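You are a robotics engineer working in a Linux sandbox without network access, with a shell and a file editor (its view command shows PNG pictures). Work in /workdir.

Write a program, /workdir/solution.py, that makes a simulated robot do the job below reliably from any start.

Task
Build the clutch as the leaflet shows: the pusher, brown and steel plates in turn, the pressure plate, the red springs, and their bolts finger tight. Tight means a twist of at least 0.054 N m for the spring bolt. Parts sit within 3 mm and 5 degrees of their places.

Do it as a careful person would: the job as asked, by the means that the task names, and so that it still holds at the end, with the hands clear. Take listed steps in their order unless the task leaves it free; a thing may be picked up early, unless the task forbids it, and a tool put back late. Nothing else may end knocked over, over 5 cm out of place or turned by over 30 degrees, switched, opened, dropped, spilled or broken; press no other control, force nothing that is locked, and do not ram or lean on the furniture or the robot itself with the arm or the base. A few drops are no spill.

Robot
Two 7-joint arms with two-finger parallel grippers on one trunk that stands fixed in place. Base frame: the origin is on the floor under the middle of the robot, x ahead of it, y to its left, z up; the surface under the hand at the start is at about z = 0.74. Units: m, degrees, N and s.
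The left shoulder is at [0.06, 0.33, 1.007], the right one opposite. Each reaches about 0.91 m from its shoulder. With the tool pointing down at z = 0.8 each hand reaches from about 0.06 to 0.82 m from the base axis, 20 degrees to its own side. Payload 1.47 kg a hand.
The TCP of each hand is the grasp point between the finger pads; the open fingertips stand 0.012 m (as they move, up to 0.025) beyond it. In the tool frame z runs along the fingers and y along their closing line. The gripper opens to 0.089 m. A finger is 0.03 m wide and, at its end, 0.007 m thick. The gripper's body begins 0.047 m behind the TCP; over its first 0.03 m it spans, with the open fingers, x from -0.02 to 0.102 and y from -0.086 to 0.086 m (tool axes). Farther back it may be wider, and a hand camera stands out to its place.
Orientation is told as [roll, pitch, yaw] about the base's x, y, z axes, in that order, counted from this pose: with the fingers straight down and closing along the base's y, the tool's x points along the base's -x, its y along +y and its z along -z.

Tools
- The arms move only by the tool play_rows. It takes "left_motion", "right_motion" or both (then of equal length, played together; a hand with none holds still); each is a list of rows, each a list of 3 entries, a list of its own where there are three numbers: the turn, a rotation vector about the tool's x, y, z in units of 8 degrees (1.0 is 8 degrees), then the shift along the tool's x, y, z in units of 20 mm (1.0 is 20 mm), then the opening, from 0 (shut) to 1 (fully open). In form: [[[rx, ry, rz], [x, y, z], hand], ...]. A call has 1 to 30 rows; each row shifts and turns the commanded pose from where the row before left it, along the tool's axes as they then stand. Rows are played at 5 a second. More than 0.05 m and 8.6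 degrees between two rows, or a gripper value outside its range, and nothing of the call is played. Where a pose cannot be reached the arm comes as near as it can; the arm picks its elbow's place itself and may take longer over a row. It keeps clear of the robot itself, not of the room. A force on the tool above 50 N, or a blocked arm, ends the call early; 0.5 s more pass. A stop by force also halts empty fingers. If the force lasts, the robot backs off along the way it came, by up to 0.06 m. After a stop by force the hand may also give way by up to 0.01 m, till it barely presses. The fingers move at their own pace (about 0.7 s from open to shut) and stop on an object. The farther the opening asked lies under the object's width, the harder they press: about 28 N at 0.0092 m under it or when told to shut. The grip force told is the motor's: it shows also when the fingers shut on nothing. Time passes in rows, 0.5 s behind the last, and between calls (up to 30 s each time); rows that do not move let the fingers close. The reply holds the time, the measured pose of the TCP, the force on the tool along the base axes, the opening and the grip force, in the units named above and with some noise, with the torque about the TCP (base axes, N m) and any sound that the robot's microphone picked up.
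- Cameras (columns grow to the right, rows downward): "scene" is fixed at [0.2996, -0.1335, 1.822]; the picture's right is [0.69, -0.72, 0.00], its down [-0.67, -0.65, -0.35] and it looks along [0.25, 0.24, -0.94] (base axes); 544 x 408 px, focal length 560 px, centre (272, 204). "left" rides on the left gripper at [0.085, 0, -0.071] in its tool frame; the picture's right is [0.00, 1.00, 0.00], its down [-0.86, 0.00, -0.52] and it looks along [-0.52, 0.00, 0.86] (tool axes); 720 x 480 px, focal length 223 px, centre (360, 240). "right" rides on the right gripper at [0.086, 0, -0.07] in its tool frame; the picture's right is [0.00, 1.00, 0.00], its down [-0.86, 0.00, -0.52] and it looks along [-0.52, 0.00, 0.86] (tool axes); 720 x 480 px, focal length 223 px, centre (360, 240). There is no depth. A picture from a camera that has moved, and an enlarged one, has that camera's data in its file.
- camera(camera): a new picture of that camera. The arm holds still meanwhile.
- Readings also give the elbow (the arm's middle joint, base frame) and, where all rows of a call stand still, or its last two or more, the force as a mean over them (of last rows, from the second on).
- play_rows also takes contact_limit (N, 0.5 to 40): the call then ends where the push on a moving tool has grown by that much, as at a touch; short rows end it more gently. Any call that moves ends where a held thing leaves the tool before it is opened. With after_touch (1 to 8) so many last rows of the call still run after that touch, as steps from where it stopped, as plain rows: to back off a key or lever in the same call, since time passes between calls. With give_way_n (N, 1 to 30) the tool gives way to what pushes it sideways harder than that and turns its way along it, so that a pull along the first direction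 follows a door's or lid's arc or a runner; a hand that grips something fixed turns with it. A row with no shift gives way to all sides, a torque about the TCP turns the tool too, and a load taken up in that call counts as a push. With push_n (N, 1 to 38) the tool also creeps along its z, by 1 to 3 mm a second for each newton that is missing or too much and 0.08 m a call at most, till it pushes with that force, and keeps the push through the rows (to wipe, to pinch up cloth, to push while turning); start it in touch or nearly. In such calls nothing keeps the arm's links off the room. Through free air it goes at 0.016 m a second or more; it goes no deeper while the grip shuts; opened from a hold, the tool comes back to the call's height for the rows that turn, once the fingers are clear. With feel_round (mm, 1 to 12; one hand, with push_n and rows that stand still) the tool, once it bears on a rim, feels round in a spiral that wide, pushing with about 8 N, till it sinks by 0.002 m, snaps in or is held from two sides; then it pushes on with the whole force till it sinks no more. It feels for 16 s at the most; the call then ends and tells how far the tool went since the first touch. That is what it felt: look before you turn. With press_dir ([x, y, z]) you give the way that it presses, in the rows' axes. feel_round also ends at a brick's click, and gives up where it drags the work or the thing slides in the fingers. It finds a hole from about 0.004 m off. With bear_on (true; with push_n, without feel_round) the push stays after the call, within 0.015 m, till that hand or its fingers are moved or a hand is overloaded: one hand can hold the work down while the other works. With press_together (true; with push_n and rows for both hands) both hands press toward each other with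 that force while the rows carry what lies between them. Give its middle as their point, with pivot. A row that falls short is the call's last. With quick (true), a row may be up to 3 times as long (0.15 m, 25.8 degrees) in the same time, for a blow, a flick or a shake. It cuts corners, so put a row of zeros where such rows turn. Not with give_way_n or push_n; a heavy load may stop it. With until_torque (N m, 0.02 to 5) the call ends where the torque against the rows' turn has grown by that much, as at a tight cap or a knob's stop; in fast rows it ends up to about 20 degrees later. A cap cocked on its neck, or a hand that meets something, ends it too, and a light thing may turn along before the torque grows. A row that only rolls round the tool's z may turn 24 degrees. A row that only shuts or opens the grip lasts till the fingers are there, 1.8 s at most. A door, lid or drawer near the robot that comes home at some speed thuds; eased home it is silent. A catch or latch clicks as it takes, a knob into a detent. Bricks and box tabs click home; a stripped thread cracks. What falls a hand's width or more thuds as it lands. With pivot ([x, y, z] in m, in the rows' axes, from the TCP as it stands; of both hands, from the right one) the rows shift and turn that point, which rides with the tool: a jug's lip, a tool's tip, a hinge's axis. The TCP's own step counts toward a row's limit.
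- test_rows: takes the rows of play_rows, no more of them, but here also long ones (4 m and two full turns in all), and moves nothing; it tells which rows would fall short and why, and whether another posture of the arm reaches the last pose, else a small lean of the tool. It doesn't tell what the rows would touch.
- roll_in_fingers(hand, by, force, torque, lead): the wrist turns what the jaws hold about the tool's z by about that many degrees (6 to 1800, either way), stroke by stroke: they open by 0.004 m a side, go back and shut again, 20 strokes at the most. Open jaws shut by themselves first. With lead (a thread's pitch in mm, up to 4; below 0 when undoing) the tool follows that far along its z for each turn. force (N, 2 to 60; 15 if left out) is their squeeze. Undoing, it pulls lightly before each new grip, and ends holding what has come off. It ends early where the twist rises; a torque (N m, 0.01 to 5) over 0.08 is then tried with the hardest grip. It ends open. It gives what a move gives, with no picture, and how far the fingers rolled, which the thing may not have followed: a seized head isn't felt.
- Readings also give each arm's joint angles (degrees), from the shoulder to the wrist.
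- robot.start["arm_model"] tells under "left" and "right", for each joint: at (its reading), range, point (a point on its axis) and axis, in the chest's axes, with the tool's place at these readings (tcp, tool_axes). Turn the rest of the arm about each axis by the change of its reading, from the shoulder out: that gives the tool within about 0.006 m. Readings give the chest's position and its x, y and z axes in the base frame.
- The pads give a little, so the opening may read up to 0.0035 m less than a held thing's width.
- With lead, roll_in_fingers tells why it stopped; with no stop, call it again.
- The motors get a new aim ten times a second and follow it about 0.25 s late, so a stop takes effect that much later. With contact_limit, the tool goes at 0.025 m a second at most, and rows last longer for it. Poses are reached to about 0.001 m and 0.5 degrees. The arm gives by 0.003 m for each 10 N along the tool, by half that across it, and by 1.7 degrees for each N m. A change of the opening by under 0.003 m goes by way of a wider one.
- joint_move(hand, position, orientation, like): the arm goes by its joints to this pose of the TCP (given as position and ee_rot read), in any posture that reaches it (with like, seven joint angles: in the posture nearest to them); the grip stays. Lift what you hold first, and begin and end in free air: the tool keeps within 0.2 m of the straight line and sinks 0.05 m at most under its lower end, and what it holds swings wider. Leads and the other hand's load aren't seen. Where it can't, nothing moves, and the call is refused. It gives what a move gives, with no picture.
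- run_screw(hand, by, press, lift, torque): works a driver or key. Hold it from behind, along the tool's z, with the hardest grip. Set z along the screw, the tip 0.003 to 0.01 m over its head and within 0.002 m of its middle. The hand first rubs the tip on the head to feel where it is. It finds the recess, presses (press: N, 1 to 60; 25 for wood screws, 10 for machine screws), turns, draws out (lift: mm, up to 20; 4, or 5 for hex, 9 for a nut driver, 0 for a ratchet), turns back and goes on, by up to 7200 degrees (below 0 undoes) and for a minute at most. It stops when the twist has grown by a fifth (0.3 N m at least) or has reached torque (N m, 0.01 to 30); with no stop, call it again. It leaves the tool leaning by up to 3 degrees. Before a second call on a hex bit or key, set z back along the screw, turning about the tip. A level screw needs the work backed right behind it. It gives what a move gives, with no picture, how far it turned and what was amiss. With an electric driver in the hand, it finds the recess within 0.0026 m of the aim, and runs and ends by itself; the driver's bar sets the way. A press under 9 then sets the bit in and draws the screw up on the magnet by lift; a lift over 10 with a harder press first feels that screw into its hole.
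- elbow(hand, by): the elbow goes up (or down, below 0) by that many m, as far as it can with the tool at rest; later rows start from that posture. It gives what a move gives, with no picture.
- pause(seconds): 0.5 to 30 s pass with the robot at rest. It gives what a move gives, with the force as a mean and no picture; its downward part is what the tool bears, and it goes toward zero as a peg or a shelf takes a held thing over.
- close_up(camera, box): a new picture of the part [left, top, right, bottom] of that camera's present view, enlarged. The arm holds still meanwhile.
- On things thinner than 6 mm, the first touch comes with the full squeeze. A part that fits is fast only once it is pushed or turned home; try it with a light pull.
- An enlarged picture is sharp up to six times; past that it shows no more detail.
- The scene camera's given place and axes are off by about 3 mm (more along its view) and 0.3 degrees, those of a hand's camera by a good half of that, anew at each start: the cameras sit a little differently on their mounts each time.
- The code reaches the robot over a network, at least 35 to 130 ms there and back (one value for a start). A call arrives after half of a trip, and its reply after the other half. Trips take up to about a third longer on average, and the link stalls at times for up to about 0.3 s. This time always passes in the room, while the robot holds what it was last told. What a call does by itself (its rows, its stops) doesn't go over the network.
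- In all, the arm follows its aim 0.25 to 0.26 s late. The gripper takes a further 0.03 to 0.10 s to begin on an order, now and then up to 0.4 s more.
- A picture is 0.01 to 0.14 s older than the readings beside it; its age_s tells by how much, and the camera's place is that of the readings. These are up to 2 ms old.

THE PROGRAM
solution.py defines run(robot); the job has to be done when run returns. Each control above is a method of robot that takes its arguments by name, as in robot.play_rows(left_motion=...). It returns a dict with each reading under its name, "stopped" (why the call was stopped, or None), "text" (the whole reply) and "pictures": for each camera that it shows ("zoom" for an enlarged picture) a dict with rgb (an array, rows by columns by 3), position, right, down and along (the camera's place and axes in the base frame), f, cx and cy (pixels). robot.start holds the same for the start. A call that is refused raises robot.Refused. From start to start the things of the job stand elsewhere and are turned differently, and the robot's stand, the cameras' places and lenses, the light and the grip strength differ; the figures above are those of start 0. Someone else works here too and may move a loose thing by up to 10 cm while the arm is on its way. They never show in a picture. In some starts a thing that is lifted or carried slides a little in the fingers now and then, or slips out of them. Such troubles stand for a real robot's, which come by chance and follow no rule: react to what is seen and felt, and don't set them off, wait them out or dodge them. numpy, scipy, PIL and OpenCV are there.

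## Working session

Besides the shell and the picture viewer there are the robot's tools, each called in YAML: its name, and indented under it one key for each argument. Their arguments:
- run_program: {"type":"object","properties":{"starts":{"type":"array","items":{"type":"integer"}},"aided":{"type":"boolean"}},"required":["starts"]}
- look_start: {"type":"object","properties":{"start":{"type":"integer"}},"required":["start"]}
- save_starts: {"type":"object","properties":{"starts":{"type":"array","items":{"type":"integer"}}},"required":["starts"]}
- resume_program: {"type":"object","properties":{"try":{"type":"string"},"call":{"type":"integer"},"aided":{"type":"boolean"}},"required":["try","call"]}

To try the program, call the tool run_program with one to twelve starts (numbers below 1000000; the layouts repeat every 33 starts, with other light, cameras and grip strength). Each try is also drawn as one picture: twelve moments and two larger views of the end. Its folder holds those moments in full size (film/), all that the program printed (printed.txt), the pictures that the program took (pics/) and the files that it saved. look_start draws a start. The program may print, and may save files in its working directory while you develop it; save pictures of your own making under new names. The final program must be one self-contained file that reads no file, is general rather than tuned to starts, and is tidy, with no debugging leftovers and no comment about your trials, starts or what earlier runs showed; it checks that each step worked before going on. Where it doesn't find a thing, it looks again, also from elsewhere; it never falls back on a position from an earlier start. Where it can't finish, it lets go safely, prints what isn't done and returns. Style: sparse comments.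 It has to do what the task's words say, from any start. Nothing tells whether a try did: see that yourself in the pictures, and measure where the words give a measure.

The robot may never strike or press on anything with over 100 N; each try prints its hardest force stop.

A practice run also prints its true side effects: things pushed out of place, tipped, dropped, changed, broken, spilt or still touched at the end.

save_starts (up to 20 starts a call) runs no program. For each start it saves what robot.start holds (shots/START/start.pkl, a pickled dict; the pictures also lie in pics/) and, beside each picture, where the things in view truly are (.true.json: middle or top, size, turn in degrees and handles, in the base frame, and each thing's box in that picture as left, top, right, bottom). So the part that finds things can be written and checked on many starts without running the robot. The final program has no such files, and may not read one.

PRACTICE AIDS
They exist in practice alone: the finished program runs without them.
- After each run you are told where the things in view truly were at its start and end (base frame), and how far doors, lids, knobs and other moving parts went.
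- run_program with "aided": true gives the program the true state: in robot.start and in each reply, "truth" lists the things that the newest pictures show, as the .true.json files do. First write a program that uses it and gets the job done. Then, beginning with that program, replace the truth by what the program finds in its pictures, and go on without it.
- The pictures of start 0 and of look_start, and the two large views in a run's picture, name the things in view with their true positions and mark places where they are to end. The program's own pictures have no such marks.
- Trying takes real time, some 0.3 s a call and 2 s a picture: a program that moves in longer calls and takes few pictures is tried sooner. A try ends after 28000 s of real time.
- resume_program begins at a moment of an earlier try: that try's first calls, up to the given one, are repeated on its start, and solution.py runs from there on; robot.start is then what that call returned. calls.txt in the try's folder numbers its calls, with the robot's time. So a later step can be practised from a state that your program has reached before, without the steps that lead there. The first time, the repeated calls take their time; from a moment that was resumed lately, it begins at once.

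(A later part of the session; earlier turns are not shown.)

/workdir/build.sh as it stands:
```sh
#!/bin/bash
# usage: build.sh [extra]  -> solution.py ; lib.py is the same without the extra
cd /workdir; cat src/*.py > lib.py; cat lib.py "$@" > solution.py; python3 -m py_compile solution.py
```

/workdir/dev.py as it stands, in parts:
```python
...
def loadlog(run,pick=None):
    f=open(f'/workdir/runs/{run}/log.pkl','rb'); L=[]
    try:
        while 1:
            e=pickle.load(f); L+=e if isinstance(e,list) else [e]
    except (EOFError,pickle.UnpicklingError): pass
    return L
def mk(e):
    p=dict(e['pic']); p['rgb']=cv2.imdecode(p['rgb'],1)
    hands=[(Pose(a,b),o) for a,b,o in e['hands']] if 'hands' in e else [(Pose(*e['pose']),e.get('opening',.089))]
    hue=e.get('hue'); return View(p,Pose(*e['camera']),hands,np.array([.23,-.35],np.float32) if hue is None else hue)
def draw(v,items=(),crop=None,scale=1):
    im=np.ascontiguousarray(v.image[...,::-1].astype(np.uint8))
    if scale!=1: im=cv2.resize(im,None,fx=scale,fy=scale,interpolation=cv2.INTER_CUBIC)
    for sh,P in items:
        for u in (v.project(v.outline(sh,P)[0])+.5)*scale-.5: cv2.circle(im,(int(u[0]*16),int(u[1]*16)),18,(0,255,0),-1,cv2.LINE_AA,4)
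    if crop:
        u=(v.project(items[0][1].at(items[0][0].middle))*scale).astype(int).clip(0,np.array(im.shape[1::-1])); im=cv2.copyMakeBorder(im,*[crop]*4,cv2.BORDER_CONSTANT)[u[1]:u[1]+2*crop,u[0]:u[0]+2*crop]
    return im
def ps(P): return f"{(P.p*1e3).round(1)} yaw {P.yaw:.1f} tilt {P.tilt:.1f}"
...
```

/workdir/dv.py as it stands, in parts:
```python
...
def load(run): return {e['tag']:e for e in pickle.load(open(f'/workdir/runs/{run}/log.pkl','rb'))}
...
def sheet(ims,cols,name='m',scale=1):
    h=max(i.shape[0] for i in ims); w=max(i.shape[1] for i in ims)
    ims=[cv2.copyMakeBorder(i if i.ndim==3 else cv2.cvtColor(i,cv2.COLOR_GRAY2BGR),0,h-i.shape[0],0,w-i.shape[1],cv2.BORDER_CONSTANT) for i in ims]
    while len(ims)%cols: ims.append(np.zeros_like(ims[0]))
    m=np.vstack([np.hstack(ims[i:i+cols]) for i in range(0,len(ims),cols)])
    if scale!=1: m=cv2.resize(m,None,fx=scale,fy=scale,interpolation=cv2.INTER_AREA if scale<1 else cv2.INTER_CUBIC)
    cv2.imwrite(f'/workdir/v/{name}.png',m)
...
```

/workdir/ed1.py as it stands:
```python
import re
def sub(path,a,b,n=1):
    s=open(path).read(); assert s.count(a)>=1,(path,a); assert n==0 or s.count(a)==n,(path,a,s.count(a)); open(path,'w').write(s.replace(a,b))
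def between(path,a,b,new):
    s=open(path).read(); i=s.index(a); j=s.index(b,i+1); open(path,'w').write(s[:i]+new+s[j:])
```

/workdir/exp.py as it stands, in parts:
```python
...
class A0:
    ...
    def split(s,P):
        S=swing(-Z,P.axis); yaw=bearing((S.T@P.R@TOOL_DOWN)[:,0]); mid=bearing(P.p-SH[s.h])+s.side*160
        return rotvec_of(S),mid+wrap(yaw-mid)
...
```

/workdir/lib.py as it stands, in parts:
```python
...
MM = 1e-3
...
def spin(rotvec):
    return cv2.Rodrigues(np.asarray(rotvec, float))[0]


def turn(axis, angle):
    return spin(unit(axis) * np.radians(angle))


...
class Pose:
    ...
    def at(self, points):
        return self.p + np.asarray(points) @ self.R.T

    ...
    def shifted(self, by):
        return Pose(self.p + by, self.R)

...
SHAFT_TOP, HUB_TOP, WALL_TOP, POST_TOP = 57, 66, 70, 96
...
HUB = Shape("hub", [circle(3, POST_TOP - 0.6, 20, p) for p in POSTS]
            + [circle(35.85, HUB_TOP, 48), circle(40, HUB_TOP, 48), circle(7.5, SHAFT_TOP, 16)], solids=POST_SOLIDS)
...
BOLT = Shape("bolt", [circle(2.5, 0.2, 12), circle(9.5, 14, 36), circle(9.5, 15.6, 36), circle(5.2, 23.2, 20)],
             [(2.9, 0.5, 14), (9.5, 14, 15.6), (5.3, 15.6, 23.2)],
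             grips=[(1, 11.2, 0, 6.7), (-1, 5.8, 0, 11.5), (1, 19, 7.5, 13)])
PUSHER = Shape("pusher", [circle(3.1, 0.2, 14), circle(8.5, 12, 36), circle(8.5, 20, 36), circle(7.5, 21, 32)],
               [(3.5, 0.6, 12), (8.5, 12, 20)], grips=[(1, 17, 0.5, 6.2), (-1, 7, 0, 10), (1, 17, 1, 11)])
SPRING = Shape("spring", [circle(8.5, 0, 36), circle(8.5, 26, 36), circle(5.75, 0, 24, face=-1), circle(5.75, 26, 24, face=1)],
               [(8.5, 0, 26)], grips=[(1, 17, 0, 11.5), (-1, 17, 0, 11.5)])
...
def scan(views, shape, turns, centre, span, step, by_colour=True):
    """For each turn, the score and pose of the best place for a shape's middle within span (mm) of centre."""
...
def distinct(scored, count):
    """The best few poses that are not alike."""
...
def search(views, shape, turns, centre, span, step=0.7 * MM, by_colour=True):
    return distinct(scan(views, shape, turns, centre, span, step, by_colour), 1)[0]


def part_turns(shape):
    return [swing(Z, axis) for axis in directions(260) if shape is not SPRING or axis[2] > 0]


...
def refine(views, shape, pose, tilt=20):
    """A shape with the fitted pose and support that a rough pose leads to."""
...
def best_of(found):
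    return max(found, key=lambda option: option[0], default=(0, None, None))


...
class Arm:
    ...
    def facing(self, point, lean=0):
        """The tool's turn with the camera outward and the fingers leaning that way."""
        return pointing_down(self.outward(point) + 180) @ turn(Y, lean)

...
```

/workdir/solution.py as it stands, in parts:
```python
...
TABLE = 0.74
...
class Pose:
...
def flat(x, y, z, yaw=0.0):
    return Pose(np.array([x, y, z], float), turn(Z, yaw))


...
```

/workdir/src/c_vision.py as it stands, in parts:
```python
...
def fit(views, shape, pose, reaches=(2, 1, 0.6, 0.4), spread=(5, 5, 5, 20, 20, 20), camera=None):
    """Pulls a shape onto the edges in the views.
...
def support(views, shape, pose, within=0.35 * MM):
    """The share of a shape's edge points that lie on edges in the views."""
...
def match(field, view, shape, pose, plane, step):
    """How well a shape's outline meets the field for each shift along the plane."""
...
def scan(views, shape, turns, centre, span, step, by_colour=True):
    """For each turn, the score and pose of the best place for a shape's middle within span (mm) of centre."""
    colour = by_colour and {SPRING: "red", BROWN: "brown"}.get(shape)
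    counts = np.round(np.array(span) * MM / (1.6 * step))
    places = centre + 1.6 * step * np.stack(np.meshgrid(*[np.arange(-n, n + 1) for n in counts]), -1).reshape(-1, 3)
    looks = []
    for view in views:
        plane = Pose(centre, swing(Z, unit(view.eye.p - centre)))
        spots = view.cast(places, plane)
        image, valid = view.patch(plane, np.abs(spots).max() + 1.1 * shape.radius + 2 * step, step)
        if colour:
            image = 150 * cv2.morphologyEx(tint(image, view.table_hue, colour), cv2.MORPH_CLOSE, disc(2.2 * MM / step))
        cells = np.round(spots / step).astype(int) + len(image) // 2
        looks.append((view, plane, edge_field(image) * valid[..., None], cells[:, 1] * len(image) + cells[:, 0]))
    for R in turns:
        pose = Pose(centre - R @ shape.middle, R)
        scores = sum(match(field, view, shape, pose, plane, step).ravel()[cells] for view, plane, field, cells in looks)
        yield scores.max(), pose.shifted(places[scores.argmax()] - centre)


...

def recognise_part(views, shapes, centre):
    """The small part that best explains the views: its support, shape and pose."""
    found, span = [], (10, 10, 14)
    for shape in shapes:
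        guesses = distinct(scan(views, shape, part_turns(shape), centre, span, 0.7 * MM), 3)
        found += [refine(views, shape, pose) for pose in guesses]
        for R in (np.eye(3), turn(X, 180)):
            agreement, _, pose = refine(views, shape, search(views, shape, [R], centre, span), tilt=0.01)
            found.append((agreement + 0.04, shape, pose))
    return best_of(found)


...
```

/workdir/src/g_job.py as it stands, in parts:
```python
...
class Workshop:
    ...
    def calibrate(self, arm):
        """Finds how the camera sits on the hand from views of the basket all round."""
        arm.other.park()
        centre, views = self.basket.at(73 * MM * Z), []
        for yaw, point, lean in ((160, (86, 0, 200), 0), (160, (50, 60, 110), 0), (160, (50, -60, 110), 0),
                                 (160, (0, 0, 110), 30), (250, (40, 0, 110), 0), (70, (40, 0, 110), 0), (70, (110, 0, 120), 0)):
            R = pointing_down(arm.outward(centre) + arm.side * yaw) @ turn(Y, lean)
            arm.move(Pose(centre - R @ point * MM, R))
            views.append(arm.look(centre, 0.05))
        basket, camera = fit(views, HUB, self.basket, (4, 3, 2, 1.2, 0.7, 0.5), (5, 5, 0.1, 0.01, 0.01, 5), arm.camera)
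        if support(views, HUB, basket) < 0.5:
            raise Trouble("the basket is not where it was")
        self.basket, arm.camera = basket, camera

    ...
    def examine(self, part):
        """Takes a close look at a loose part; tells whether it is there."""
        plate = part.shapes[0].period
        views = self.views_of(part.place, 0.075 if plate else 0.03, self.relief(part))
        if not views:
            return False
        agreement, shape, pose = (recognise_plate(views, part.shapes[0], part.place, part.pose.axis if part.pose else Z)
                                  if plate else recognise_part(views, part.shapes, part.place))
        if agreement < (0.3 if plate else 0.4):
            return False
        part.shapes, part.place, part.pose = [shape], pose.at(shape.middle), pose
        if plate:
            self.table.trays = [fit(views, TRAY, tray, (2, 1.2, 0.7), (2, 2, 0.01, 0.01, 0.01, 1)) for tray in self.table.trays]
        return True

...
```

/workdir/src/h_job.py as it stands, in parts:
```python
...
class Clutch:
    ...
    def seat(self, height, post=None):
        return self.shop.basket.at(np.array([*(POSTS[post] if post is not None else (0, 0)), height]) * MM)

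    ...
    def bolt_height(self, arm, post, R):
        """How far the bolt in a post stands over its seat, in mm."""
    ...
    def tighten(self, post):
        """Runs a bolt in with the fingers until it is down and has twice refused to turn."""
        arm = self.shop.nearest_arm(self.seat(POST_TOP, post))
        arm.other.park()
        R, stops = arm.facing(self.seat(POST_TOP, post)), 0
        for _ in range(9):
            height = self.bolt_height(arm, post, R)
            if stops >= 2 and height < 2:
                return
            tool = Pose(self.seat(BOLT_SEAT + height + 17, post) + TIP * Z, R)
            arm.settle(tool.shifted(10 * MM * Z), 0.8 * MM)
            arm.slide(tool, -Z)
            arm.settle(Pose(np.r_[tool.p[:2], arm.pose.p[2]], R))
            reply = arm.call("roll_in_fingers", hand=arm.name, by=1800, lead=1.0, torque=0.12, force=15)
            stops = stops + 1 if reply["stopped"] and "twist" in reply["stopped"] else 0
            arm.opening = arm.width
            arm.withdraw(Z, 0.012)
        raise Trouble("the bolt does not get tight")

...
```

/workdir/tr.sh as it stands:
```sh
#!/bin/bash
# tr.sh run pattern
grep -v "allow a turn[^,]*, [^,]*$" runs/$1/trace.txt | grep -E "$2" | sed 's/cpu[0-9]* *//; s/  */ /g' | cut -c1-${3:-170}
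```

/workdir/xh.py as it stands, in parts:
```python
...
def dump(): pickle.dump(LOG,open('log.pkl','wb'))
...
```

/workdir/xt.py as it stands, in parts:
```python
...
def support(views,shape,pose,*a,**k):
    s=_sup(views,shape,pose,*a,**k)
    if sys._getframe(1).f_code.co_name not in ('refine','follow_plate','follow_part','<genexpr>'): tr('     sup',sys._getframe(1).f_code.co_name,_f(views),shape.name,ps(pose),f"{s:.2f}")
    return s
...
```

```bash
cd /workdir; cat > k2.py <<'E'
# collects recognise_part cases from traces
from dev import *
import re,glob
cases=[]
for f in sorted(glob.glob('runs/03[346]_*/trace.txt')):
    run=f.split('/')[1]; L=None
    for l in open(f):
        m=re.search(r'recognise_part \(v(\d+), v(\d+), v(\d+)\) \((.*?)\) \[(.*?)\] -> \(([\d.]+), (\w+), (\[.*?\]) y\S+ t([\d.]+)',l)
        if m and (float(m[6])<.55 or 3<float(m[9])<177):
            L=L or loadlog(run)
            cases.append(dict(run=run,n=int(m[1]),E=[L[int(m[k])] for k in (1,2,3)],shapes=m[4].split(', '),c=np.array(m[5].split(),float),a=float(m[6]),shape=m[7],tilt=float(m[9])))
pickle.dump(cases,open('v/cases.pkl','wb')); print(len(cases))
E
python3 k2.py
cat > k3.py <<'E'
from dev import *
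by={s.name:s for s in (BOLT,PUSHER,SPRING)}
def new(views, shapes, centre):
    found, span = [], (10, 10, 14)
    for shape in shapes:
        scored=sorted(scan(views, shape, part_turns(shape), centre, span, 0.7 * MM),key=lambda o:-o[0])
        f3=[refine(views, shape, pose) for pose in distinct(scored,3)]
        f8=[refine(views, shape, pose) for _,pose in scored[:8]]
        fine=[]
        for g in distinct(scored,3):
            turns=[g.R@spin(np.radians([a,b,0])) for a,b in product((-10,-5,0,5,10),repeat=2)]
            fine.append(refine(views,shape,search(views,shape,turns,g.at(shape.middle),(2.5,2.5,2.5),.35*MM)))
        up=[]
        for R in (np.eye(3), turn(X, 180)):
            agreement, _, pose = refine(views, shape, search(views, shape, [R], centre, span), tilt=0.01)
            up.append((agreement + 0.04, shape, pose))
        found.append((f3,f8,fine,up))
    g=lambda *ks:best_of([x for f in found for k in ks for x in f[k]])
    return g(0,3),g(0,1,3),g(2,3),g(0,2,3)
for c in pickle.load(open('v/cases.pkl','rb')):
    V=[mk(e) for e in c['E']]; t0=time.time(); r=new(V,[by[s] for s in c['shapes']],c['c'])
    A=[x[0] for x in r]
    if max(A)-min(A)>.02 or A[0]<.5: print(c['run'][4:],c['n'],f"{c['a']:.2f}",' | '.join(f"{a:.2f} {s.name[:3]} t{P.tilt:.0f}" for a,s,P in r),f'{time.time()-t0:.1f}',flush=True)
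E
time python3 k3.py
```

```text
146
start660 33 0.36 0.33 pus t11 | 0.47 bol t118 | 0.34 bol t159 | 0.34 bol t159 4.0
start660 203 0.25 0.24 pus t93 | 0.29 pus t89 | 0.30 bol t91 | 0.30 bol t91 4.1
start660 206 0.47 0.47 bol t118 | 0.47 bol t118 | 0.47 bol t118 | 0.47 bol t118 4.1
start678 178 0.50 0.50 bol t64 | 0.50 bol t64 | 0.50 bol t64 | 0.50 bol t64 4.0
start678 242 0.47 0.47 bol t116 | 0.48 bol t116 | 0.47 bol t116 | 0.47 bol t116 4.0
start687 122 0.63 0.48 spr t84 | 0.62 spr t90 | 0.62 spr t90 | 0.62 spr t90 1.7
start687 168 0.61 0.61 bol t118 | 0.63 bol t118 | 0.61 bol t118 | 0.61 bol t118 4.1
start694 62 0.41 0.41 bol t128 | 0.50 bol t118 | 0.50 bol t118 | 0.50 bol t118 2.0
start697 89 0.58 0.50 spr t88 | 0.58 spr t91 | 0.59 spr t91 | 0.59 spr t91 1.7
start698 48 0.36 0.38 bol t48 | 0.52 bol t63 | 0.38 bol t49 | 0.38 bol t49 4.5
start703 70 0.51 0.42 bol t66 | 0.51 bol t63 | 0.51 bol t63 | 0.51 bol t63 2.3
start707 60 0.55 0.55 bol t30 | 0.60 bol t25 | 0.57 bol t29 | 0.57 bol t29 2.2
start720 42 0.61 0.44 spr t85 | 0.59 spr t89 | 0.60 spr t90 | 0.60 spr t90 1.9
start723 46 0.50 0.49 bol t0 | 0.49 bol t0 | 0.49 bol t0 | 0.49 bol t0 4.3
start727 196 0.32 0.32 pus t136 | 0.52 bol t118 | 0.52 bol t118 | 0.52 bol t118 4.9
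start727 250 0.37 0.38 bol t140 | 0.51 bol t118 | 0.51 bol t118 | 0.51 bol t118 4.6
start736 159 0.41 0.41 bol t59 | 0.42 bol t61 | 0.43 bol t61 | 0.43 bol t61 2.1
start740 223 0.53 0.52 bol t29 | 0.54 bol t21 | 0.55 bol t22 | 0.55 bol t22 4.4
start742 167 0.63 0.63 bol t33 | 0.66 bol t33 | 0.64 bol t32 | 0.64 bol t32 2.0
start742 195 0.55 0.56 bol t33 | 0.58 bol t29 | 0.55 bol t31 | 0.56 bol t33 2.2
start748 27 0.33 0.30 pus t122 | 0.31 bol t138 | 0.33 pus t127 | 0.33 pus t127 4.3
start748 162 0.46 0.46 bol t116 | 0.47 bol t117 | 0.45 bol t116 | 0.46 bol t116 4.4
start751 66 0.53 0.54 bol t34 | 0.56 bol t29 | 0.56 bol t29 | 0.56 bol t29 4.6
start751 234 0.49 0.49 bol t117 | 0.50 bol t117 | 0.50 bol t117 | 0.50 bol t117 5.3
real	7m36.666s
user	7m34.848s
sys	0m0.290s
```

```bash
cd /workdir; cat > k3.py <<'E'
from dev import *
by={s.name:s for s in (BOLT,PUSHER,SPRING)}
ims=[]
for c in pickle.load(open('v/cases.pkl','rb')):
    if (c['run'][9:],c['n']) in (('660',33),('660',203),('748',27),('736',159),('698',48)):
        V=[mk(e) for e in c['E']]
        scored=sorted(scan(V,BOLT,part_turns(BOLT),c['c'],(10,10,14),.7*MM),key=lambda o:-o[0])
        r=[refine(V,BOLT,P) for _,P in scored[:40]]
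        print(c['run'],c['n'],c['c'],[f"{best_of(r[:k])[0]:.2f}" for k in (4,8,16,24,40)],ps(best_of(r)[2]),(best_of(r)[2].at(BOLT.middle)*1e3).round())
        if c['n'] in (203,27,159): ims+=[draw(v,[(BOLT,best_of(r)[2])]) for v in V]
sheet(ims,3,scale=.55)
E
python3 k3.py
```

```text
033_start660 33 [0.7   0.07  0.767] ['0.47', '0.47', '0.47', '0.47', '0.47'] [712.4  73.5 763.4] yaw -148.3 tilt 118.1 [702.  71. 758.]
033_start660 203 [0.536 0.088 0.763] ['0.22', '0.22', '0.22', '0.22', '0.27'] [526.1  82.1 773.5] yaw -5.6 tilt 74.2 [537.  82. 777.]
034_start698 48 [0.704 0.202 0.755] ['0.52', '0.52', '0.52', '0.52', '0.52'] [705.7 215.8 741.2] yaw 1.9 tilt 62.4 [706. 205. 747.]
036_start736 159 [0.61  0.183 0.75 ] ['0.42', '0.42', '0.42', '0.42', '0.42'] [613.5 193.7 741.2] yaw 19.0 tilt 60.7 [620. 186. 747.]
036_start748 27 [0.636 0.124 0.767] ['0.27', '0.31', '0.48', '0.48', '0.48'] [633.4 113.4 763.1] yaw -13.2 tilt 117.2 [636. 124. 758.]
```

View /workdir/v/m.png

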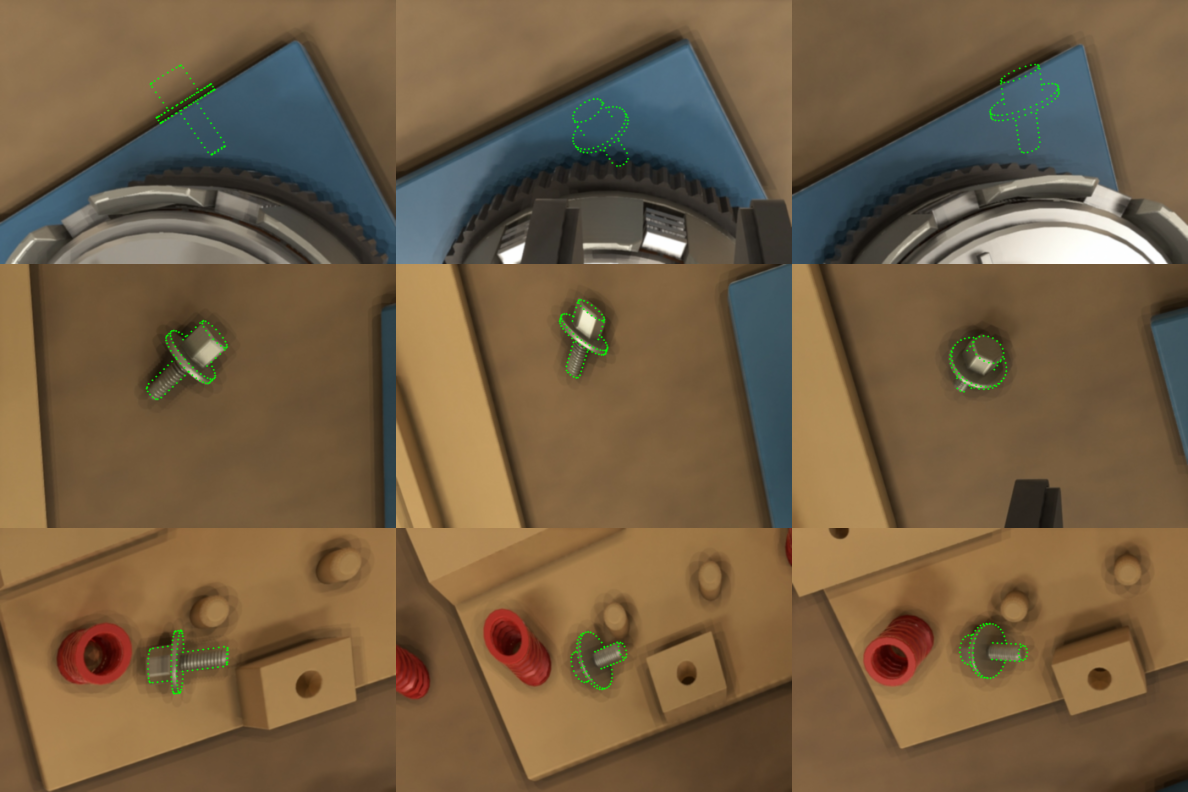

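```bash
cd /workdir; cat > e.py <<'E'
from ed1 import *
sub('src/c_vision.py','''        guesses = distinct(scan(views, shape, part_turns(shape), centre, span, 0.7 * MM), 3)
        found += [refine(views, shape, pose) for pose in guesses]
''','''        scored = sorted(scan(views, shape, part_turns(shape), centre, span, 0.7 * MM), key=lambda option: -option[0])
        found += [refine(views, shape, pose) for pose in {*distinct(scored, 3), *(pose for _, pose in scored[:24])}]
''')
sub('src/c_vision.py','''def recognise_part(''','''def fit_camera(views, basket, camera):
    """The support, the basket's pose and the camera's seat on the tool that rough guesses of both lead to."""
    for view in views:
        view.eye = view.tool @ camera
    basket, camera = fit(views, HUB, basket, (4, 3, 2, 1.2, 0.7, 0.5), (5, 5, 0.1, 0.01, 0.01, 5), camera)
    return support(views, HUB, basket), basket, camera


def recognise_part(''')
sub('src/g_job.py','''        basket, camera = fit(views, HUB, self.basket, (4, 3, 2, 1.2, 0.7, 0.5), (5, 5, 0.1, 0.01, 0.01, 5), arm.camera)
        if support(views, HUB, basket) < 0.5:
''','''        agreement, basket, camera = best_of(fit_camera(views, self.basket, arm.camera.shifted(np.array(off) * MM))
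                                            for off in product((-3, 0, 3), repeat=3))
        if agreement < 0.5:
''')
sub('src/h_job.py','''        R, stops = arm.facing(self.seat(POST_TOP, post)), 0
        for _ in range(9):
            height = self.bolt_height(arm, post, R)
            if stops >= 2 and height < 2:
                return
''','''        R, refused, stops = arm.facing(self.seat(POST_TOP, post)), False, 0
        for _ in range(12):
            height = self.bolt_height(arm, post, R)
            stops += refused and height < 2
            if stops == 2:
                return
''')
sub('src/h_job.py','''            stops = stops + 1 if reply["stopped"] and "twist" in reply["stopped"] else 0
''','''            refused = "twist" in (reply["stopped"] or "")
''')
sub('xt.py',"'follow_part','<genexpr>')","'follow_part','<genexpr>','fit_camera')")
E
python3 e.py; ./build.sh xt.py; cat runs/03[0-6]_*/trace.txt | grep -oE "recognise_part .*-> \(0\.([0-3]|4[0-4])[0-9]*, .*" | sed 's/recognise_part (v[^)]*) //' | sort -t'>' -k2 | cut -c1-130; grep -h "sup calibrate" runs/03[346]_*/trace.txt | awk '{print $NF}' | sort -n | tr '\n' ' '
```

```text
(bolt, pusher) [0.536 0.088 0.763] -> (0.2466, pusher, [541.6  91.  772.7] y76.3 t93.7) 
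(bolt, pusher) [0.57  0.172 0.763] -> (0.2688, pusher, [575.1 161.8 751.1] y1.5 t106.1) 
(bolt, pusher) [ 0.674 -0.016  0.767] -> (0.3246, pusher, [684.5 -14.5 765.5] y-167.0 t136.5) 
(bolt, pusher) [0.636 0.124 0.767] -> (0.3328, pusher, [635.5 116.  763.3] y-21.3 t125.3) 
(bolt, pusher) [0.7   0.07  0.767] -> (0.3585, bolt, [711.3  73.  764.4] y-166.7 t134.7) 
(bolt, pusher) [0.704 0.202 0.755] -> (0.3644, bolt, [705.7 211.7 738.9] y1.2 t48.2) 
(bolt, pusher) [ 0.674 -0.016  0.767] -> (0.3663, bolt, [686.5 -13.8 768.3] y-139.4 t139.3) 
(bolt) [ 0.677 -0.015  0.758] -> (0.4078, bolt, [687.4 -15.  765.4] y-165.0 t127.4) 
(bolt) [0.61  0.183 0.75 ] -> (0.4101, bolt, [613.2 193.2 741.2] y15.6 t60.0) 
(spring) [0.617 0.099 0.752] -> (0.4158, spring, [603.5  82.4 747.6] y-58.7 t84.0) 
0.23 0.29 0.30 0.32 0.65 0.67 0.70 0.70 0.70 0.71 0.72 0.72 0.72 0.72 0.72 0.72 0.72 0.73 0.73 0.73 0.74 0.74 0.74 0.75 0.75 0.75 0.75 0.75 0.75 0.75 0.75 0.75 0.76 0.76 0.76 0.76 0.76 0.76 0.76 0.77 0.77 0.77 0.77 0.77 0.77 0.77 0.77 0.78 0.78 0.78 0.79 0.79 0.80 0.80 0.80 0.80 0.80 0.80 0.80 0.80 0.80 0.81 0.81 0.81 0.81 0.81 0.82 0.82 0.82 0.82 0.82 0.82 0.83 0.83 0.84 0.84 0.84 0.86 
```

```bash
cd /workdir; cat > e.py <<'E'
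from ed1 import *
sub('src/c_vision.py','{*distinct(scored, 3), *(pose for _, pose in scored[:24])}','distinct(scored, 3) + [pose for _, pose in scored[1:24]]')
sub('src/g_job.py','(0.3 if plate else 0.4)','(0.3 if plate else 0.37)')
E
python3 e.py; ./build.sh xt.py; for r in runs/02[5-9]_* runs/03[0-6]_*; do [ -f $r/trace.txt ] && grep -B2 -A0 "plate_is_seated.*-> False" $r/trace.txt | grep -E "share|sup plate" | sed 's/.*share v[0-9]* brown M ->/sh/; s/.*sup plate_is_seated//' | paste - - | sed "s/^/$(basename $r) /; s/  */ /g"; done | awk '{k=$1 $5; if(c[k]++<2) print}' | cut -c1-120
```

```text
026_start114 sh 0 	 (v63) brown plate [528.1 110.3 779.2] y89.1 t0.2 0.59
026_start114 sh 0 	 (v88) brown plate [527.6 109.8 785.8] y90.1 t0.5 0.54
026_start114 sh 0.7775 	 (v145) pressure plate [527.9 110.7 798.6] y90.4 t0.6 0.39
026_start121 sh 0.7825 	 (v100) pressure plate [483.3 104.6 798.5] y93.8 t0.9 0.37
026_start121 sh 0.786 	 (v114) pressure plate [484. 104.5 798.6] y94.2 t0.3 0.39
029_start199 sh 0 	 (v111) pressure plate [517.9 54. 797.9] y97.8 t0.9 0.48
029_start199 sh 0 	 (v118) pressure plate [517.6 53.4 798. ] y98.0 t0.7 0.45
029_start200 sh 0.7899 	 (v76) steel plate [485. 114.3 785.9] y99.0 t0.3 0.41
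029_start200 sh 0.782 	 (v104) steel plate [485. 113.9 791.7] y94.4 t0.1 0.34
029_start200 sh 0 	 (v156) pressure plate [485.8 114.3 798.6] y96.8 t0.7 0.45
029_start202 sh 0 	 (v53) steel plate [526.9 60.7 789.8] y87.4 t0.2 0.19
029_start202 sh 0 	 (v60) steel plate [526.8 61.5 792.6] y90.8 t0.2 0.31
029_start204 sh 0 	 (v120) pressure plate [415.3 11.3 797.7] y8.7 t0.9 0.47
029_start204 sh 0 	 (v127) pressure plate [415.1 10.6 798.4] y8.4 t1.3 0.42
029_start212 sh 0 	 (v116) pressure plate [528.1 61.1 795.4] y90.3 t0.1 0.57
029_start212 sh 0 	 (v123) pressure plate [528. 60.8 798.4] y91.1 t0.9 0.37
029_start219 sh 0 	 (v171) pressure plate [520.4 -66.9 798.1] y-0.0 t0.6 0.42
029_start219 sh 0 	 (v178) pressure plate [520.3 -66.6 798.2] y0.1 t0.4 0.45
030_start232 sh 0.7912 	 (v116) pressure plate [516.8 53.3 798.1] y97.2 t0.4 0.36
030_start232 sh 0.6694 	 (v131) pressure plate [516.6 53.3 797.9] y96.7 t0.4 0.33
031_start271 sh 0.05493 	 (v51) brown plate [536.6 100.7 779. ] y92.4 t0.2 0.62
031_start271 sh 0.05348 	 (v65) brown plate [536.5 101. 779.1] y92.6 t0.2 0.61
031_start271 sh 0.4299 	 (v138) steel plate [536.1 101.2 785.5] y90.7 t0.1 0.17
031_start271 sh 0 	 (v149) steel plate [536.8 101. 781.9] y91.0 t0.1 0.23
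031_start276 sh 0.06667 	 (v37) brown plate [490.3 68.8 779.3] y174.8 t0.5 0.62
031_start276 sh 0.0678 	 (v51) brown plate [490.1 68.7 779.3] y174.8 t0.6 0.57
031_start276 sh 0.4368 	 (v110) steel plate [489.6 69. 786.1] y173.5 t0.0 0.17
031_start276 sh 0.5609 	 (v131) steel plate [489.7 68.7 786. ] y174.2 t0.1 0.17
031_start280 sh 0.07992 	 (v56) brown plate [487.6 12.3 779.1] y93.2 t0.3 0.57
031_start280 sh 0.5457 	 (v70) brown plate [487.4 12.8 780.4] y92.0 t0.2 0.29
031_start280 sh 0.716 	 (v101) steel plate [488. 13.6 785.7] y92.7 t0.2 0.17
031_start280 sh 0 	 (v116) steel plate [486.6 12.1 794.1] y92.4 t0.4 0.30
031_start291 sh 0.02795 	 (v51) brown plate [463.4 44. 779.2] y173.8 t0.5 0.65
031_start291 sh 0.7202 	 (v73) steel plate [463.7 44.4 786.5] y172.2 t0.2 0.33
031_start291 sh 0.7121 	 (v87) steel plate [463.5 44.8 786.6] y171.7 t0.2 0.35
031_start295 sh 0.08889 	 (v51) brown plate [527.1 60.3 781.7] y89.6 t0.5 0.39
031_start295 sh 0.5197 	 (v65) brown plate [528.4 59.9 781.4] y90.5 t0.4 0.27
031_start295 sh 0.3049 	 (v184) steel plate [527.1 60.7 783.6] y90.8 t0.1 0.13
031_start295 sh 0.3086 	 (v198) steel plate [527.1 60.8 783.8] y91.2 t0.1 0.12
033_start663 sh 0 	 (v64) brown plate [470.9 16. 779.4] y91.8 t0.4 0.66
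033_start663 sh 0 	 (v140) brown plate [471.3 15.3 794.5] y90.8 t0.3 0.68
033_start669 sh 0.7658 	 (v74) steel plate [561.8 94.5 791.3] y87.3 t0.2 0.33
033_start684 sh 0.8022 	 (v80) steel plate [526.9 60.7 790.6] y91.4 t0.0 0.38
033_start684 sh 0.8 	 (v97) steel plate [527.4 60.6 791.1] y87.6 t0.3 0.39
036_start727 sh 0 	 (v69) brown plate [517. 53.2 780.4] y97.7 t0.3 0.42
036_start727 sh 0 	 (v76) brown plate [516.7 53.3 780.4] y97.9 t0.2 0.42
036_start733 sh 0.7996 	 (v118) pressure plate [536.2 101. 797.6] y91.6 t0.5 0.36
036_start748 sh 0 	 (v102) brown plate [483.4 104.8 794.2] y94.2 t0.2 0.53
036_start751 sh 0.7801 	 (v162) pressure plate [527.9 60.6 797. ] y89.5 t0.1 0.32
```

```bash
cd /workdir; for s in 199 212; do cat runs/029_start$s/printed.txt | sort | uniq -c | head -5; ./tr.sh 029_start$s 'sup plate_is|plate_is_seated .*->|share' 120 | sed -n 17,30p; done; grep -n "def plate_is_seated" -A10 runs/029_start199/solution.py; grep -n "^COVER" -A5 runs/029_start199/solution.py
```

```text
      1 Not done: pressure plate, spring, spring, spring, spring, bolt, bolt, bolt, bolt
      6 Trouble with the pressure plate: no pressure plate could be found and reached
      1 Trouble with the pressure plate: the pressure plate does not lie flat in the basket
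 711.1 c428 sup plate_is_seated (v95) steel plate [516.3 53.3 795.6] y96.6 t0.4 0.65
 711.1 c428 plate_is_seated right steel plate -> True 
 772.1 c469 share v103 brown M -> 0.7818 
 772.1 c469 sup plate_is_seated (v103) brown plate [516.7 53.3 798.9] y98.3 t0.2 0.68
 772.1 c469 plate_is_seated left brown plate -> True 
 826.4 c510 share v111 brown M -> 0 
 826.4 c510 sup plate_is_seated (v111) pressure plate [517.9 54. 797.9] y97.8 t0.9 0.48
 826.4 c510 plate_is_seated right pressure plate -> False 
 877.2 c529 share v118 brown M -> 0 
 877.2 c529 sup plate_is_seated (v118) pressure plate [517.6 53.4 798. ] y98.0 t0.7 0.45
 877.2 c529 plate_is_seated left pressure plate -> False 
 982.8 c561 share v131 brown M -> 0 
 982.8 c561 sup plate_is_seated (v131) pressure plate [517.6 53.5 797.8] y98.0 t0.7 0.44
 982.8 c561 plate_is_seated left pressure plate -> False 
      1 Not done: pressure plate, spring, spring, spring, spring, bolt, bolt, bolt, bolt
      6 Trouble with the pressure plate: no pressure plate could be found and reached
      1 Trouble with the pressure plate: the pressure plate does not lie flat in the basket
 670.4 c423 sup plate_is_seated (v100) steel plate [527.9 59.9 796.1] y89.7 t0.5 0.64
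 670.4 c423 plate_is_seated right steel plate -> True 
 730.6 c467 share v108 brown M -> 0.7677 
 730.6 c467 sup plate_is_seated (v108) brown plate [527.7 59.5 799.3] y89.9 t0.2 0.51
 730.6 c467 plate_is_seated left brown plate -> True 
 780.1 c506 share v116 brown M -> 0 
 780.1 c506 sup plate_is_seated (v116) pressure plate [528.1 61.1 795.4] y90.3 t0.1 0.57
 780.1 c506 plate_is_seated right pressure plate -> False 
 830.2 c525 share v123 brown M -> 0 
 830.2 c525 sup plate_is_seated (v123) pressure plate [528. 60.8 798.4] y91.1 t0.9 0.37
 830.2 c525 plate_is_seated left pressure plate -> False 
 920.5 c550 share v133 brown M -> 0 
 920.5 c550 sup plate_is_seated (v133) pressure plate [528. 60.6 798.4] y91.3 t0.9 0.40
 920.5 c550 plate_is_seated left pressure plate -> False 
1448:    def plate_is_seated(self, arm, shape):
1449-        view = self.shop.view_basket(arm)
1450-        seat = Pose(self.seat(self.shop.stack), self.shop.basket.R)
1451-        plate = fit([view], shape, seat, (1.5, 1, 0.5), (1, 1, 3, 1, 1, 2))
1452-        brown = view.share("brown", seat.at(circle(49.5, 3, 90)[:, 0] * MM))
1453-        return (support([view], shape, plate) > 0.3 and abs(plate.p[2] - seat.p[2]) < 2.5 * MM and plate.tilt < 2.5
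1454-                and (brown > 0.3) == (shape is BROWN))
1455-
1456-    def bring_watcher(self, arm, hover, place):
1457-        """Carries a load up to the basket and has the idle hand look on from the side; returns all who look."""
1458-        watcher, aside = arm.other, 0.13 * unit((arm.pose.p - hover.p) * [1, 1, 0])
220:COVER = Shape("pressure plate", [circle(54.5, 3, 56), circle(11, 22.5, 20)] + [circle(5.6, 10.5, 14, p) for p in POSTS],
221-              solids=[(0, 0, 11, 10, 22.5)], period=90, grips=[(1, 22, 1, 8.5)])
222-
223-BOLT = Shape("bolt", [circle(2.5, 0.2, 12), circle(9.5, 14, 36), circle(9.5, 15.6, 36), circle(5.2, 23.2, 20)],
224-             [(2.9, 0.5, 14), (9.5, 14, 15.6), (5.3, 15.6, 23.2)],
225-             grips=[(1, 11.2, 0, 6.7), (-1, 5.8, 0, 11.5), (1, 19, 7.5, 13)])
--
239:COVER_PEGS = [(0, 0, 52, 12), (0, 0, 11, 23)]
240-RING_PEGS = [(*51 * heading(a)[:2], 10, 3) for a in range(0, 360, 10)]
241-TRAY = Shape("tray", [rectangle(*block) for block in TRAY_BLOCKS])
242-RACK = Shape("rack", [rectangle(*block) for block in RACK_BLOCKS] + [circle(r, z, 8, (x, y)) for x, y, r, z in RACK_PEGS]
243-             + [circle(3.1, 25, 8, (34, y)) for y in (-62, -21, 21, 62)] + [circle(4, 25, 8, (-40, 0))])
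244-
```

```bash
cd /workdir; ./tr.sh 036_start740 'plan_grasp|take|pick_up|recognise_part|short' 170 | awk '$1<330' | head -14; echo;  ./tr.sh 036_start742 'plan_grasp|take|pick_up|recognise_part|short|stop' 170 | grep -B7 -A7 '! pick_up'; for r in runs/036_*; do echo -n "$(basename $r | cut -c10-):$(grep -c 'release [a-z]* 0.0016' $r/trace.txt)/$(grep -c '> drag' $r/trace.txt) "; done; echo; grep -h "note" runs/036_*/trace.txt | grep -v roll_in | sed 's/.*note //' | sed 's/[0-9.-]\+/#/g' | sort | uniq -c | sort -rn | head
```

```text
 144.3 c75 recognise_part (v27, v28, v29) (bolt, pusher) [ 0.64 -0.016 0.767] -> (0.5994, bolt, [641.1 -16.9 747.8] y0.0 t0.0) 
 160.9 c83 recognise_part (v30, v31, v32) (bolt, pusher) [0.676 0.08 0.767] -> (0.5021, pusher, [674.4 76.5 746.5] y-0.4 t15.3) 
 160.9 c84 plan_grasp ['pusher']@[676. 79. 757.] -> (left, G(end1 [681.1 84.7 785.1] y-0.4 t164.7 c1.0)) 
 160.9 c84 > pick_up ['pusher']@[676. 79. 757.] left G(end1 [681.1 84.7 785.1] y-0.4 t164.7 c1.0)
 168.7 c86 sup pick_up (v33) pusher [674.3 77. 746.6] y-0.5 t15.5 0.33
 179.4 c97 ! take the fingers did not shut on the pusher
 179.4 c97 ! pick_up the fingers did not shut on the pusher
 230.8 c123 recognise_part (v41, v42, v43) (bolt, pusher) [ 0.64 -0.016 0.767] -> (0.5883, bolt, [641.1 -17. 748.2] y-0.0 t0.0) 
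 247.4 c131 recognise_part (v44, v45, v46) (bolt, pusher) [0.676 0.08 0.767] -> (0.5172, bolt, [683.5 77.1 748.6] y-1.5 t26.7) 
 259.1 c137 recognise_part (v47, v48, v49) (bolt, pusher) [0.426 0.19 0.755] -> (0.5794, bolt, [427. 191.2 739.5] y0.0 t0.0) 
 270.5 c143 recognise_part (v50, v51, v52) (bolt, pusher) [0.752 0.032 0.755] -> (0.6729, bolt, [751.9 32.1 739.3] y0.0 t0.0) 
 282.3 c149 recognise_part (v53, v54, v55) (bolt, pusher) [0.76 0.354 0.755] -> (0.7291, pusher, [760.8 353.1 740.6] y-0.0 t0.0) 
 282.3 c150 plan_grasp ['pusher']@[761. 353. 751.] -> (left, G(end1 [760.8 353.1 780.6] y60.0 t180.0 c1.0)) 
 282.3 c150 > pick_up ['pusher']@[761. 353. 751.] left G(end1 [760.8 353.1 780.6] y60.0 t180.0 c1.0)

 1225.4 c775 stop left the twist at the wrist rose to the torque asked for [-0.4, 0.5, 1.3]
 1246.8 c788 recognise_part (v167, v168, v169) (bolt) [ 0.69 -0.078 0.751] -> (0.63, bolt, [690.6 -83.5 740.5] y-1.2 t30.1) 
 1255.2 c791 plan_grasp ['bolt']@[690. -78. 751.] -> (left, G(end1 [683.2 -71.8 781.8] y-125.7 t149.9 c1.8)) 
 1255.2 c791 > pick_up ['bolt']@[690. -78. 751.] left G(end1 [683.2 -71.8 781.8] y-125.7 t149.9 c1.8)
 1261.0 c793 sup pick_up (v170) bolt [690.4 -83.6 740.5] y-1.3 t30.0 0.73
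 1264.4 c797 stop left stopped in row 1 (left hand): the force on the tool changed by as much as was asked; the commanded pose now li [0.3, 0.0, 0.6]
 1264.4 c797 short left 10.7 [683.6 -66.7 791.2] y-125.4 t150.2
 1266.5 c799 ! pick_up the fingers met something beside the bolt
 1322.0 c827 recognise_part (v178, v179, v180) (bolt, pusher) [ 0.69 -0.078 0.755] -> (0.5736, bolt, [690.6 -84.2 740.6] y-1.9 t33.3) 
 1322.0 c827 plan_grasp ['bolt']@[690. -78. 750.] -> None 
 1340.4 c835 recognise_part (v181, v182, v183) (bolt, pusher) [0.716 0.03 0.767] -> (0.7269, bolt, [716.1 31.1 751.4] y-0.0 t0.0) 
 1340.4 c836 plan_grasp ['bolt']@[716. 31. 763.] -> (left, G(end1 [719.9 28.9 795.3] y-30.0 t170.0 c1.4)) 
 1340.4 c836 > pick_up ['bolt']@[716. 31. 763.] left G(end1 [719.9 28.9 795.3] y-30.0 t170.0 c1.4)
 1348.8 c838 sup pick_up (v184) bolt [716.1 31.4 751.3] y-0.0 t0.3 0.74
 1354.8 c845 take left bolt [716.1 31.1 751.4] y-0.0 t0.0 0.0112 1 -> None w10.0
727:1/0 730:1/2 733:1/1 736:3/0 739:2/1 740:1/6 742:1/0 744:1/1 745:1/0 748:1/0 751:1/1 754:1/0 
      5 left play_rows {'the left tool went since the first touch': '[#, #, #]'}
      2 right play_rows {'heard': 'thud'}
      1 right play_rows {'the right tool went since the first touch': '[#, #, #]'}
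```

```bash
cd /workdir; cat > e.py <<'E'
from ed1 import *
sub('src/c_vision.py','''        scores = sum(match(field, view, shape, pose, plane, step).ravel()[cells] for view, plane, field, cells in looks)
''','''        scores = np.zeros(len(places))
        for view, plane, field, cells in looks:
            scores += match(field, view, shape, pose, plane, step).ravel()[cells]
''')
E
python3 e.py; ./build.sh; cat > t.py <<'E'
import ast,re,collections
src=open('solution.py').read(); T=ast.parse(src)
names=collections.Counter(n.id for n in ast.walk(T) if isinstance(n,ast.Name) and isinstance(n.ctx,ast.Load))
names.update(n.attr for n in ast.walk(T) if isinstance(n,ast.Attribute) and isinstance(n.ctx,ast.Load))
for n in ast.walk(T):
    if isinstance(n,(ast.FunctionDef,ast.ClassDef)) and not names[n.name] and not n.name.startswith('__'): print('unused def',n.name)
    if isinstance(n,ast.Name) and isinstance(n.ctx,ast.Store) and not names[n.id] and n.id!='_': print('unused name',n.id,n.lineno)
    if isinstance(n,ast.Attribute) and isinstance(n.ctx,ast.Store) and not names[n.attr]: print('unused attr',n.attr)
    if isinstance(n,ast.alias) and not names[n.asname or n.name]: print('unused import',n.name)
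    if isinstance(n,ast.FunctionDef):
        loads={m.id for m in ast.walk(n) if isinstance(m,ast.Name) and isinstance(m.ctx,ast.Load)}
        for a in [x.arg for x in n.args.args]+[m.id for m in ast.walk(n) if isinstance(m,ast.Name) and isinstance(m.ctx,ast.Store)]:
            if a not in loads and a not in ('_','self'): print('unused local',n.name,a)
print(max(map(len,src.split('\n'))),len(src.split('\n')),len(re.findall(r'\n\n\n\n',src)))
E
python3 t.py; grep -n "#" solution.py | cut -c1-120; cat > t2.py <<'E'
from dev import *
for run,first,b in (('036_start751',6,(529.2,60.7,90.5)),('036_start751',19,(528.6,60.6,90.2)),('036_start751',32,(529.2,61.1,89.9)),('036_start727',6,(516,49.7,97.7)),('036_start730',6,(528,60,90))):
    L=loadlog(run); V=[mk(L[n]) for n in range(first,first+7)]; B=flat(b[0]*MM,b[1]*MM,TABLE,b[2]); cam=Pose(*L[first]['camera']); t0=time.time()
    a,P,C=best_of(fit_camera(V,B,cam.shifted(np.array(off)*MM)) for off in product((-3,0,3),repeat=3)); print(run,round(a,2),ps(P),(C.p*1e3).round(1),round(time.time()-t0,1))
by={s.name:s for s in (BOLT,PUSHER,SPRING)}
for c in pickle.load(open('v/cases.pkl','rb')):
    if c['a']<.52:
        t0=time.time(); a,s,P=recognise_part([mk(e) for e in c['E']],[by[s] for s in c['shapes']],c['c']); print(c['run'][9:],c['n'],f"{c['a']:.2f} {c['shape']} t{c['tilt']:.0f} -> {a:.2f} {s.name} t{P.tilt:.0f} {time.time()-t0:.1f}s")
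E
python3 t2.py
```

```text
unused def run
135 1704 1
22:# ---------------------------------------------------------------- geometry
122:# ---------------------------------------------------------------- shapes
123:# An edge point is [place, tangent, side from which it shows]; drawings are in mm.
234:# Blocks are (x0, x1, y0, y1, top) and pegs (x, y, radius, top).
271:# ---------------------------------------------------------------- pictures
611:# ---------------------------------------------------------------- arms
825:# ---------------------------------------------------------------- survey of the table
826:# A stencil gives the distance in mm from a thing's outline, below zero inside it.
969:# ---------------------------------------------------------------- free space and grasps
1114:# ---------------------------------------------------------------- finding, fetching and passing parts
1469:# ---------------------------------------------------------------- the job
1586:                    # Open fingers would wedge between the posts.
036_start751 0.74 [528.   60.1 740. ] yaw 90.0 tilt 0.0 [ 89.1  -1.9 -72.4] 3.3
036_start751 0.67 [527.9  60.  739.9] yaw 90.0 tilt 0.0 [ 89.3  -2.6 -72.4] 3.3
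036_start751 0.72 [528.   60.  739.9] yaw 90.0 tilt 0.0 [ 89.8  -2.5 -72.2] 3.3
036_start727 0.71 [516.9  53.3 739.9] yaw 97.8 tilt 0.0 [ 86.2  -0.4 -71.4] 3.0
036_start730 0.8 [527.9  60.  740. ] yaw 90.0 tilt 0.0 [ 84.6   1.2 -72.6] 3.3
660 33 0.36 bolt t135 -> 0.47 bolt t118 3.7s
660 203 0.25 pusher t94 -> 0.29 pusher t89 3.9s
660 206 0.47 bolt t118 -> 0.47 bolt t118 3.9s
666 161 0.50 spring t89 -> 0.50 spring t91 1.5s
675 195 0.51 bolt t64 -> 0.53 bolt t61 4.1s
678 178 0.50 bolt t64 -> 0.50 bolt t64 4.0s
678 242 0.47 bolt t116 -> 0.48 bolt t116 4.3s
687 107 0.48 spring t85 -> 0.52 spring t89 1.6s
687 172 0.51 bolt t63 -> 0.51 bolt t63 2.2s
694 53 0.51 spring t90 -> 0.51 spring t89 1.6s
694 62 0.41 bolt t127 -> 0.50 bolt t118 2.1s
695 27 0.50 bolt t118 -> 0.52 bolt t118 4.0s
698 48 0.36 bolt t48 -> 0.52 bolt t62 4.0s
703 70 0.51 bolt t63 -> 0.51 bolt t63 2.0s
723 46 0.50 bolt t0 -> 0.49 bolt t0 3.9s
727 40 0.51 bolt t118 -> 0.51 bolt t118 3.9s
727 196 0.32 pusher t136 -> 0.52 bolt t118 3.9s
727 250 0.37 bolt t139 -> 0.51 bolt t118 3.9s
736 159 0.41 bolt t60 -> 0.42 bolt t61 1.9s
740 30 0.50 pusher t15 -> 0.51 bolt t22 3.7s
740 44 0.52 bolt t27 -> 0.52 bolt t27 3.7s
748 27 0.33 pusher t125 -> 0.48 bolt t117 3.7s
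748 162 0.46 bolt t116 -> 0.47 bolt t116 3.6s
751 69 0.51 bolt t117 -> 0.52 bolt t117 3.7s
751 234 0.49 bolt t117 -> 0.50 bolt t117 3.8s
751 251 0.52 bolt t117 -> 0.52 bolt t117 1.8s
751 290 0.51 bolt t118 -> 0.52 bolt t118 1.7s
```

```bash
cd /workdir; python3 - <<'E'
import glob
for f in sorted(glob.glob('src/*.py')):
    s=open(f).read().strip('\n')+'\n'
    open(f,'w').write(s if 'a_base' in f else '\n\n'+s)
E
./build.sh; python3 t.py; rm -rf src_v4; cp -r src src_v4; md5sum solution.py; sed -n 116,126p solution.py
```

```text
unused def run
135 1704 0
4690fab746615b97c80357e3e273bc32  solution.py

def pointing_down(yaw):
    return turn(Z, yaw) @ TOOL_DOWN


# ---------------------------------------------------------------- shapes
# An edge point is [place, tangent, side from which it shows]; drawings are in mm.

def circle(radius, z, count=32, centre=(0, 0), wall=0, face=0):
    out = heading((np.arange(count) + 0.5) * 360 / count)
    return np.stack([radius * out + [*centre, z], np.cross(Z, out), wall * out + face * Z], 1)
```

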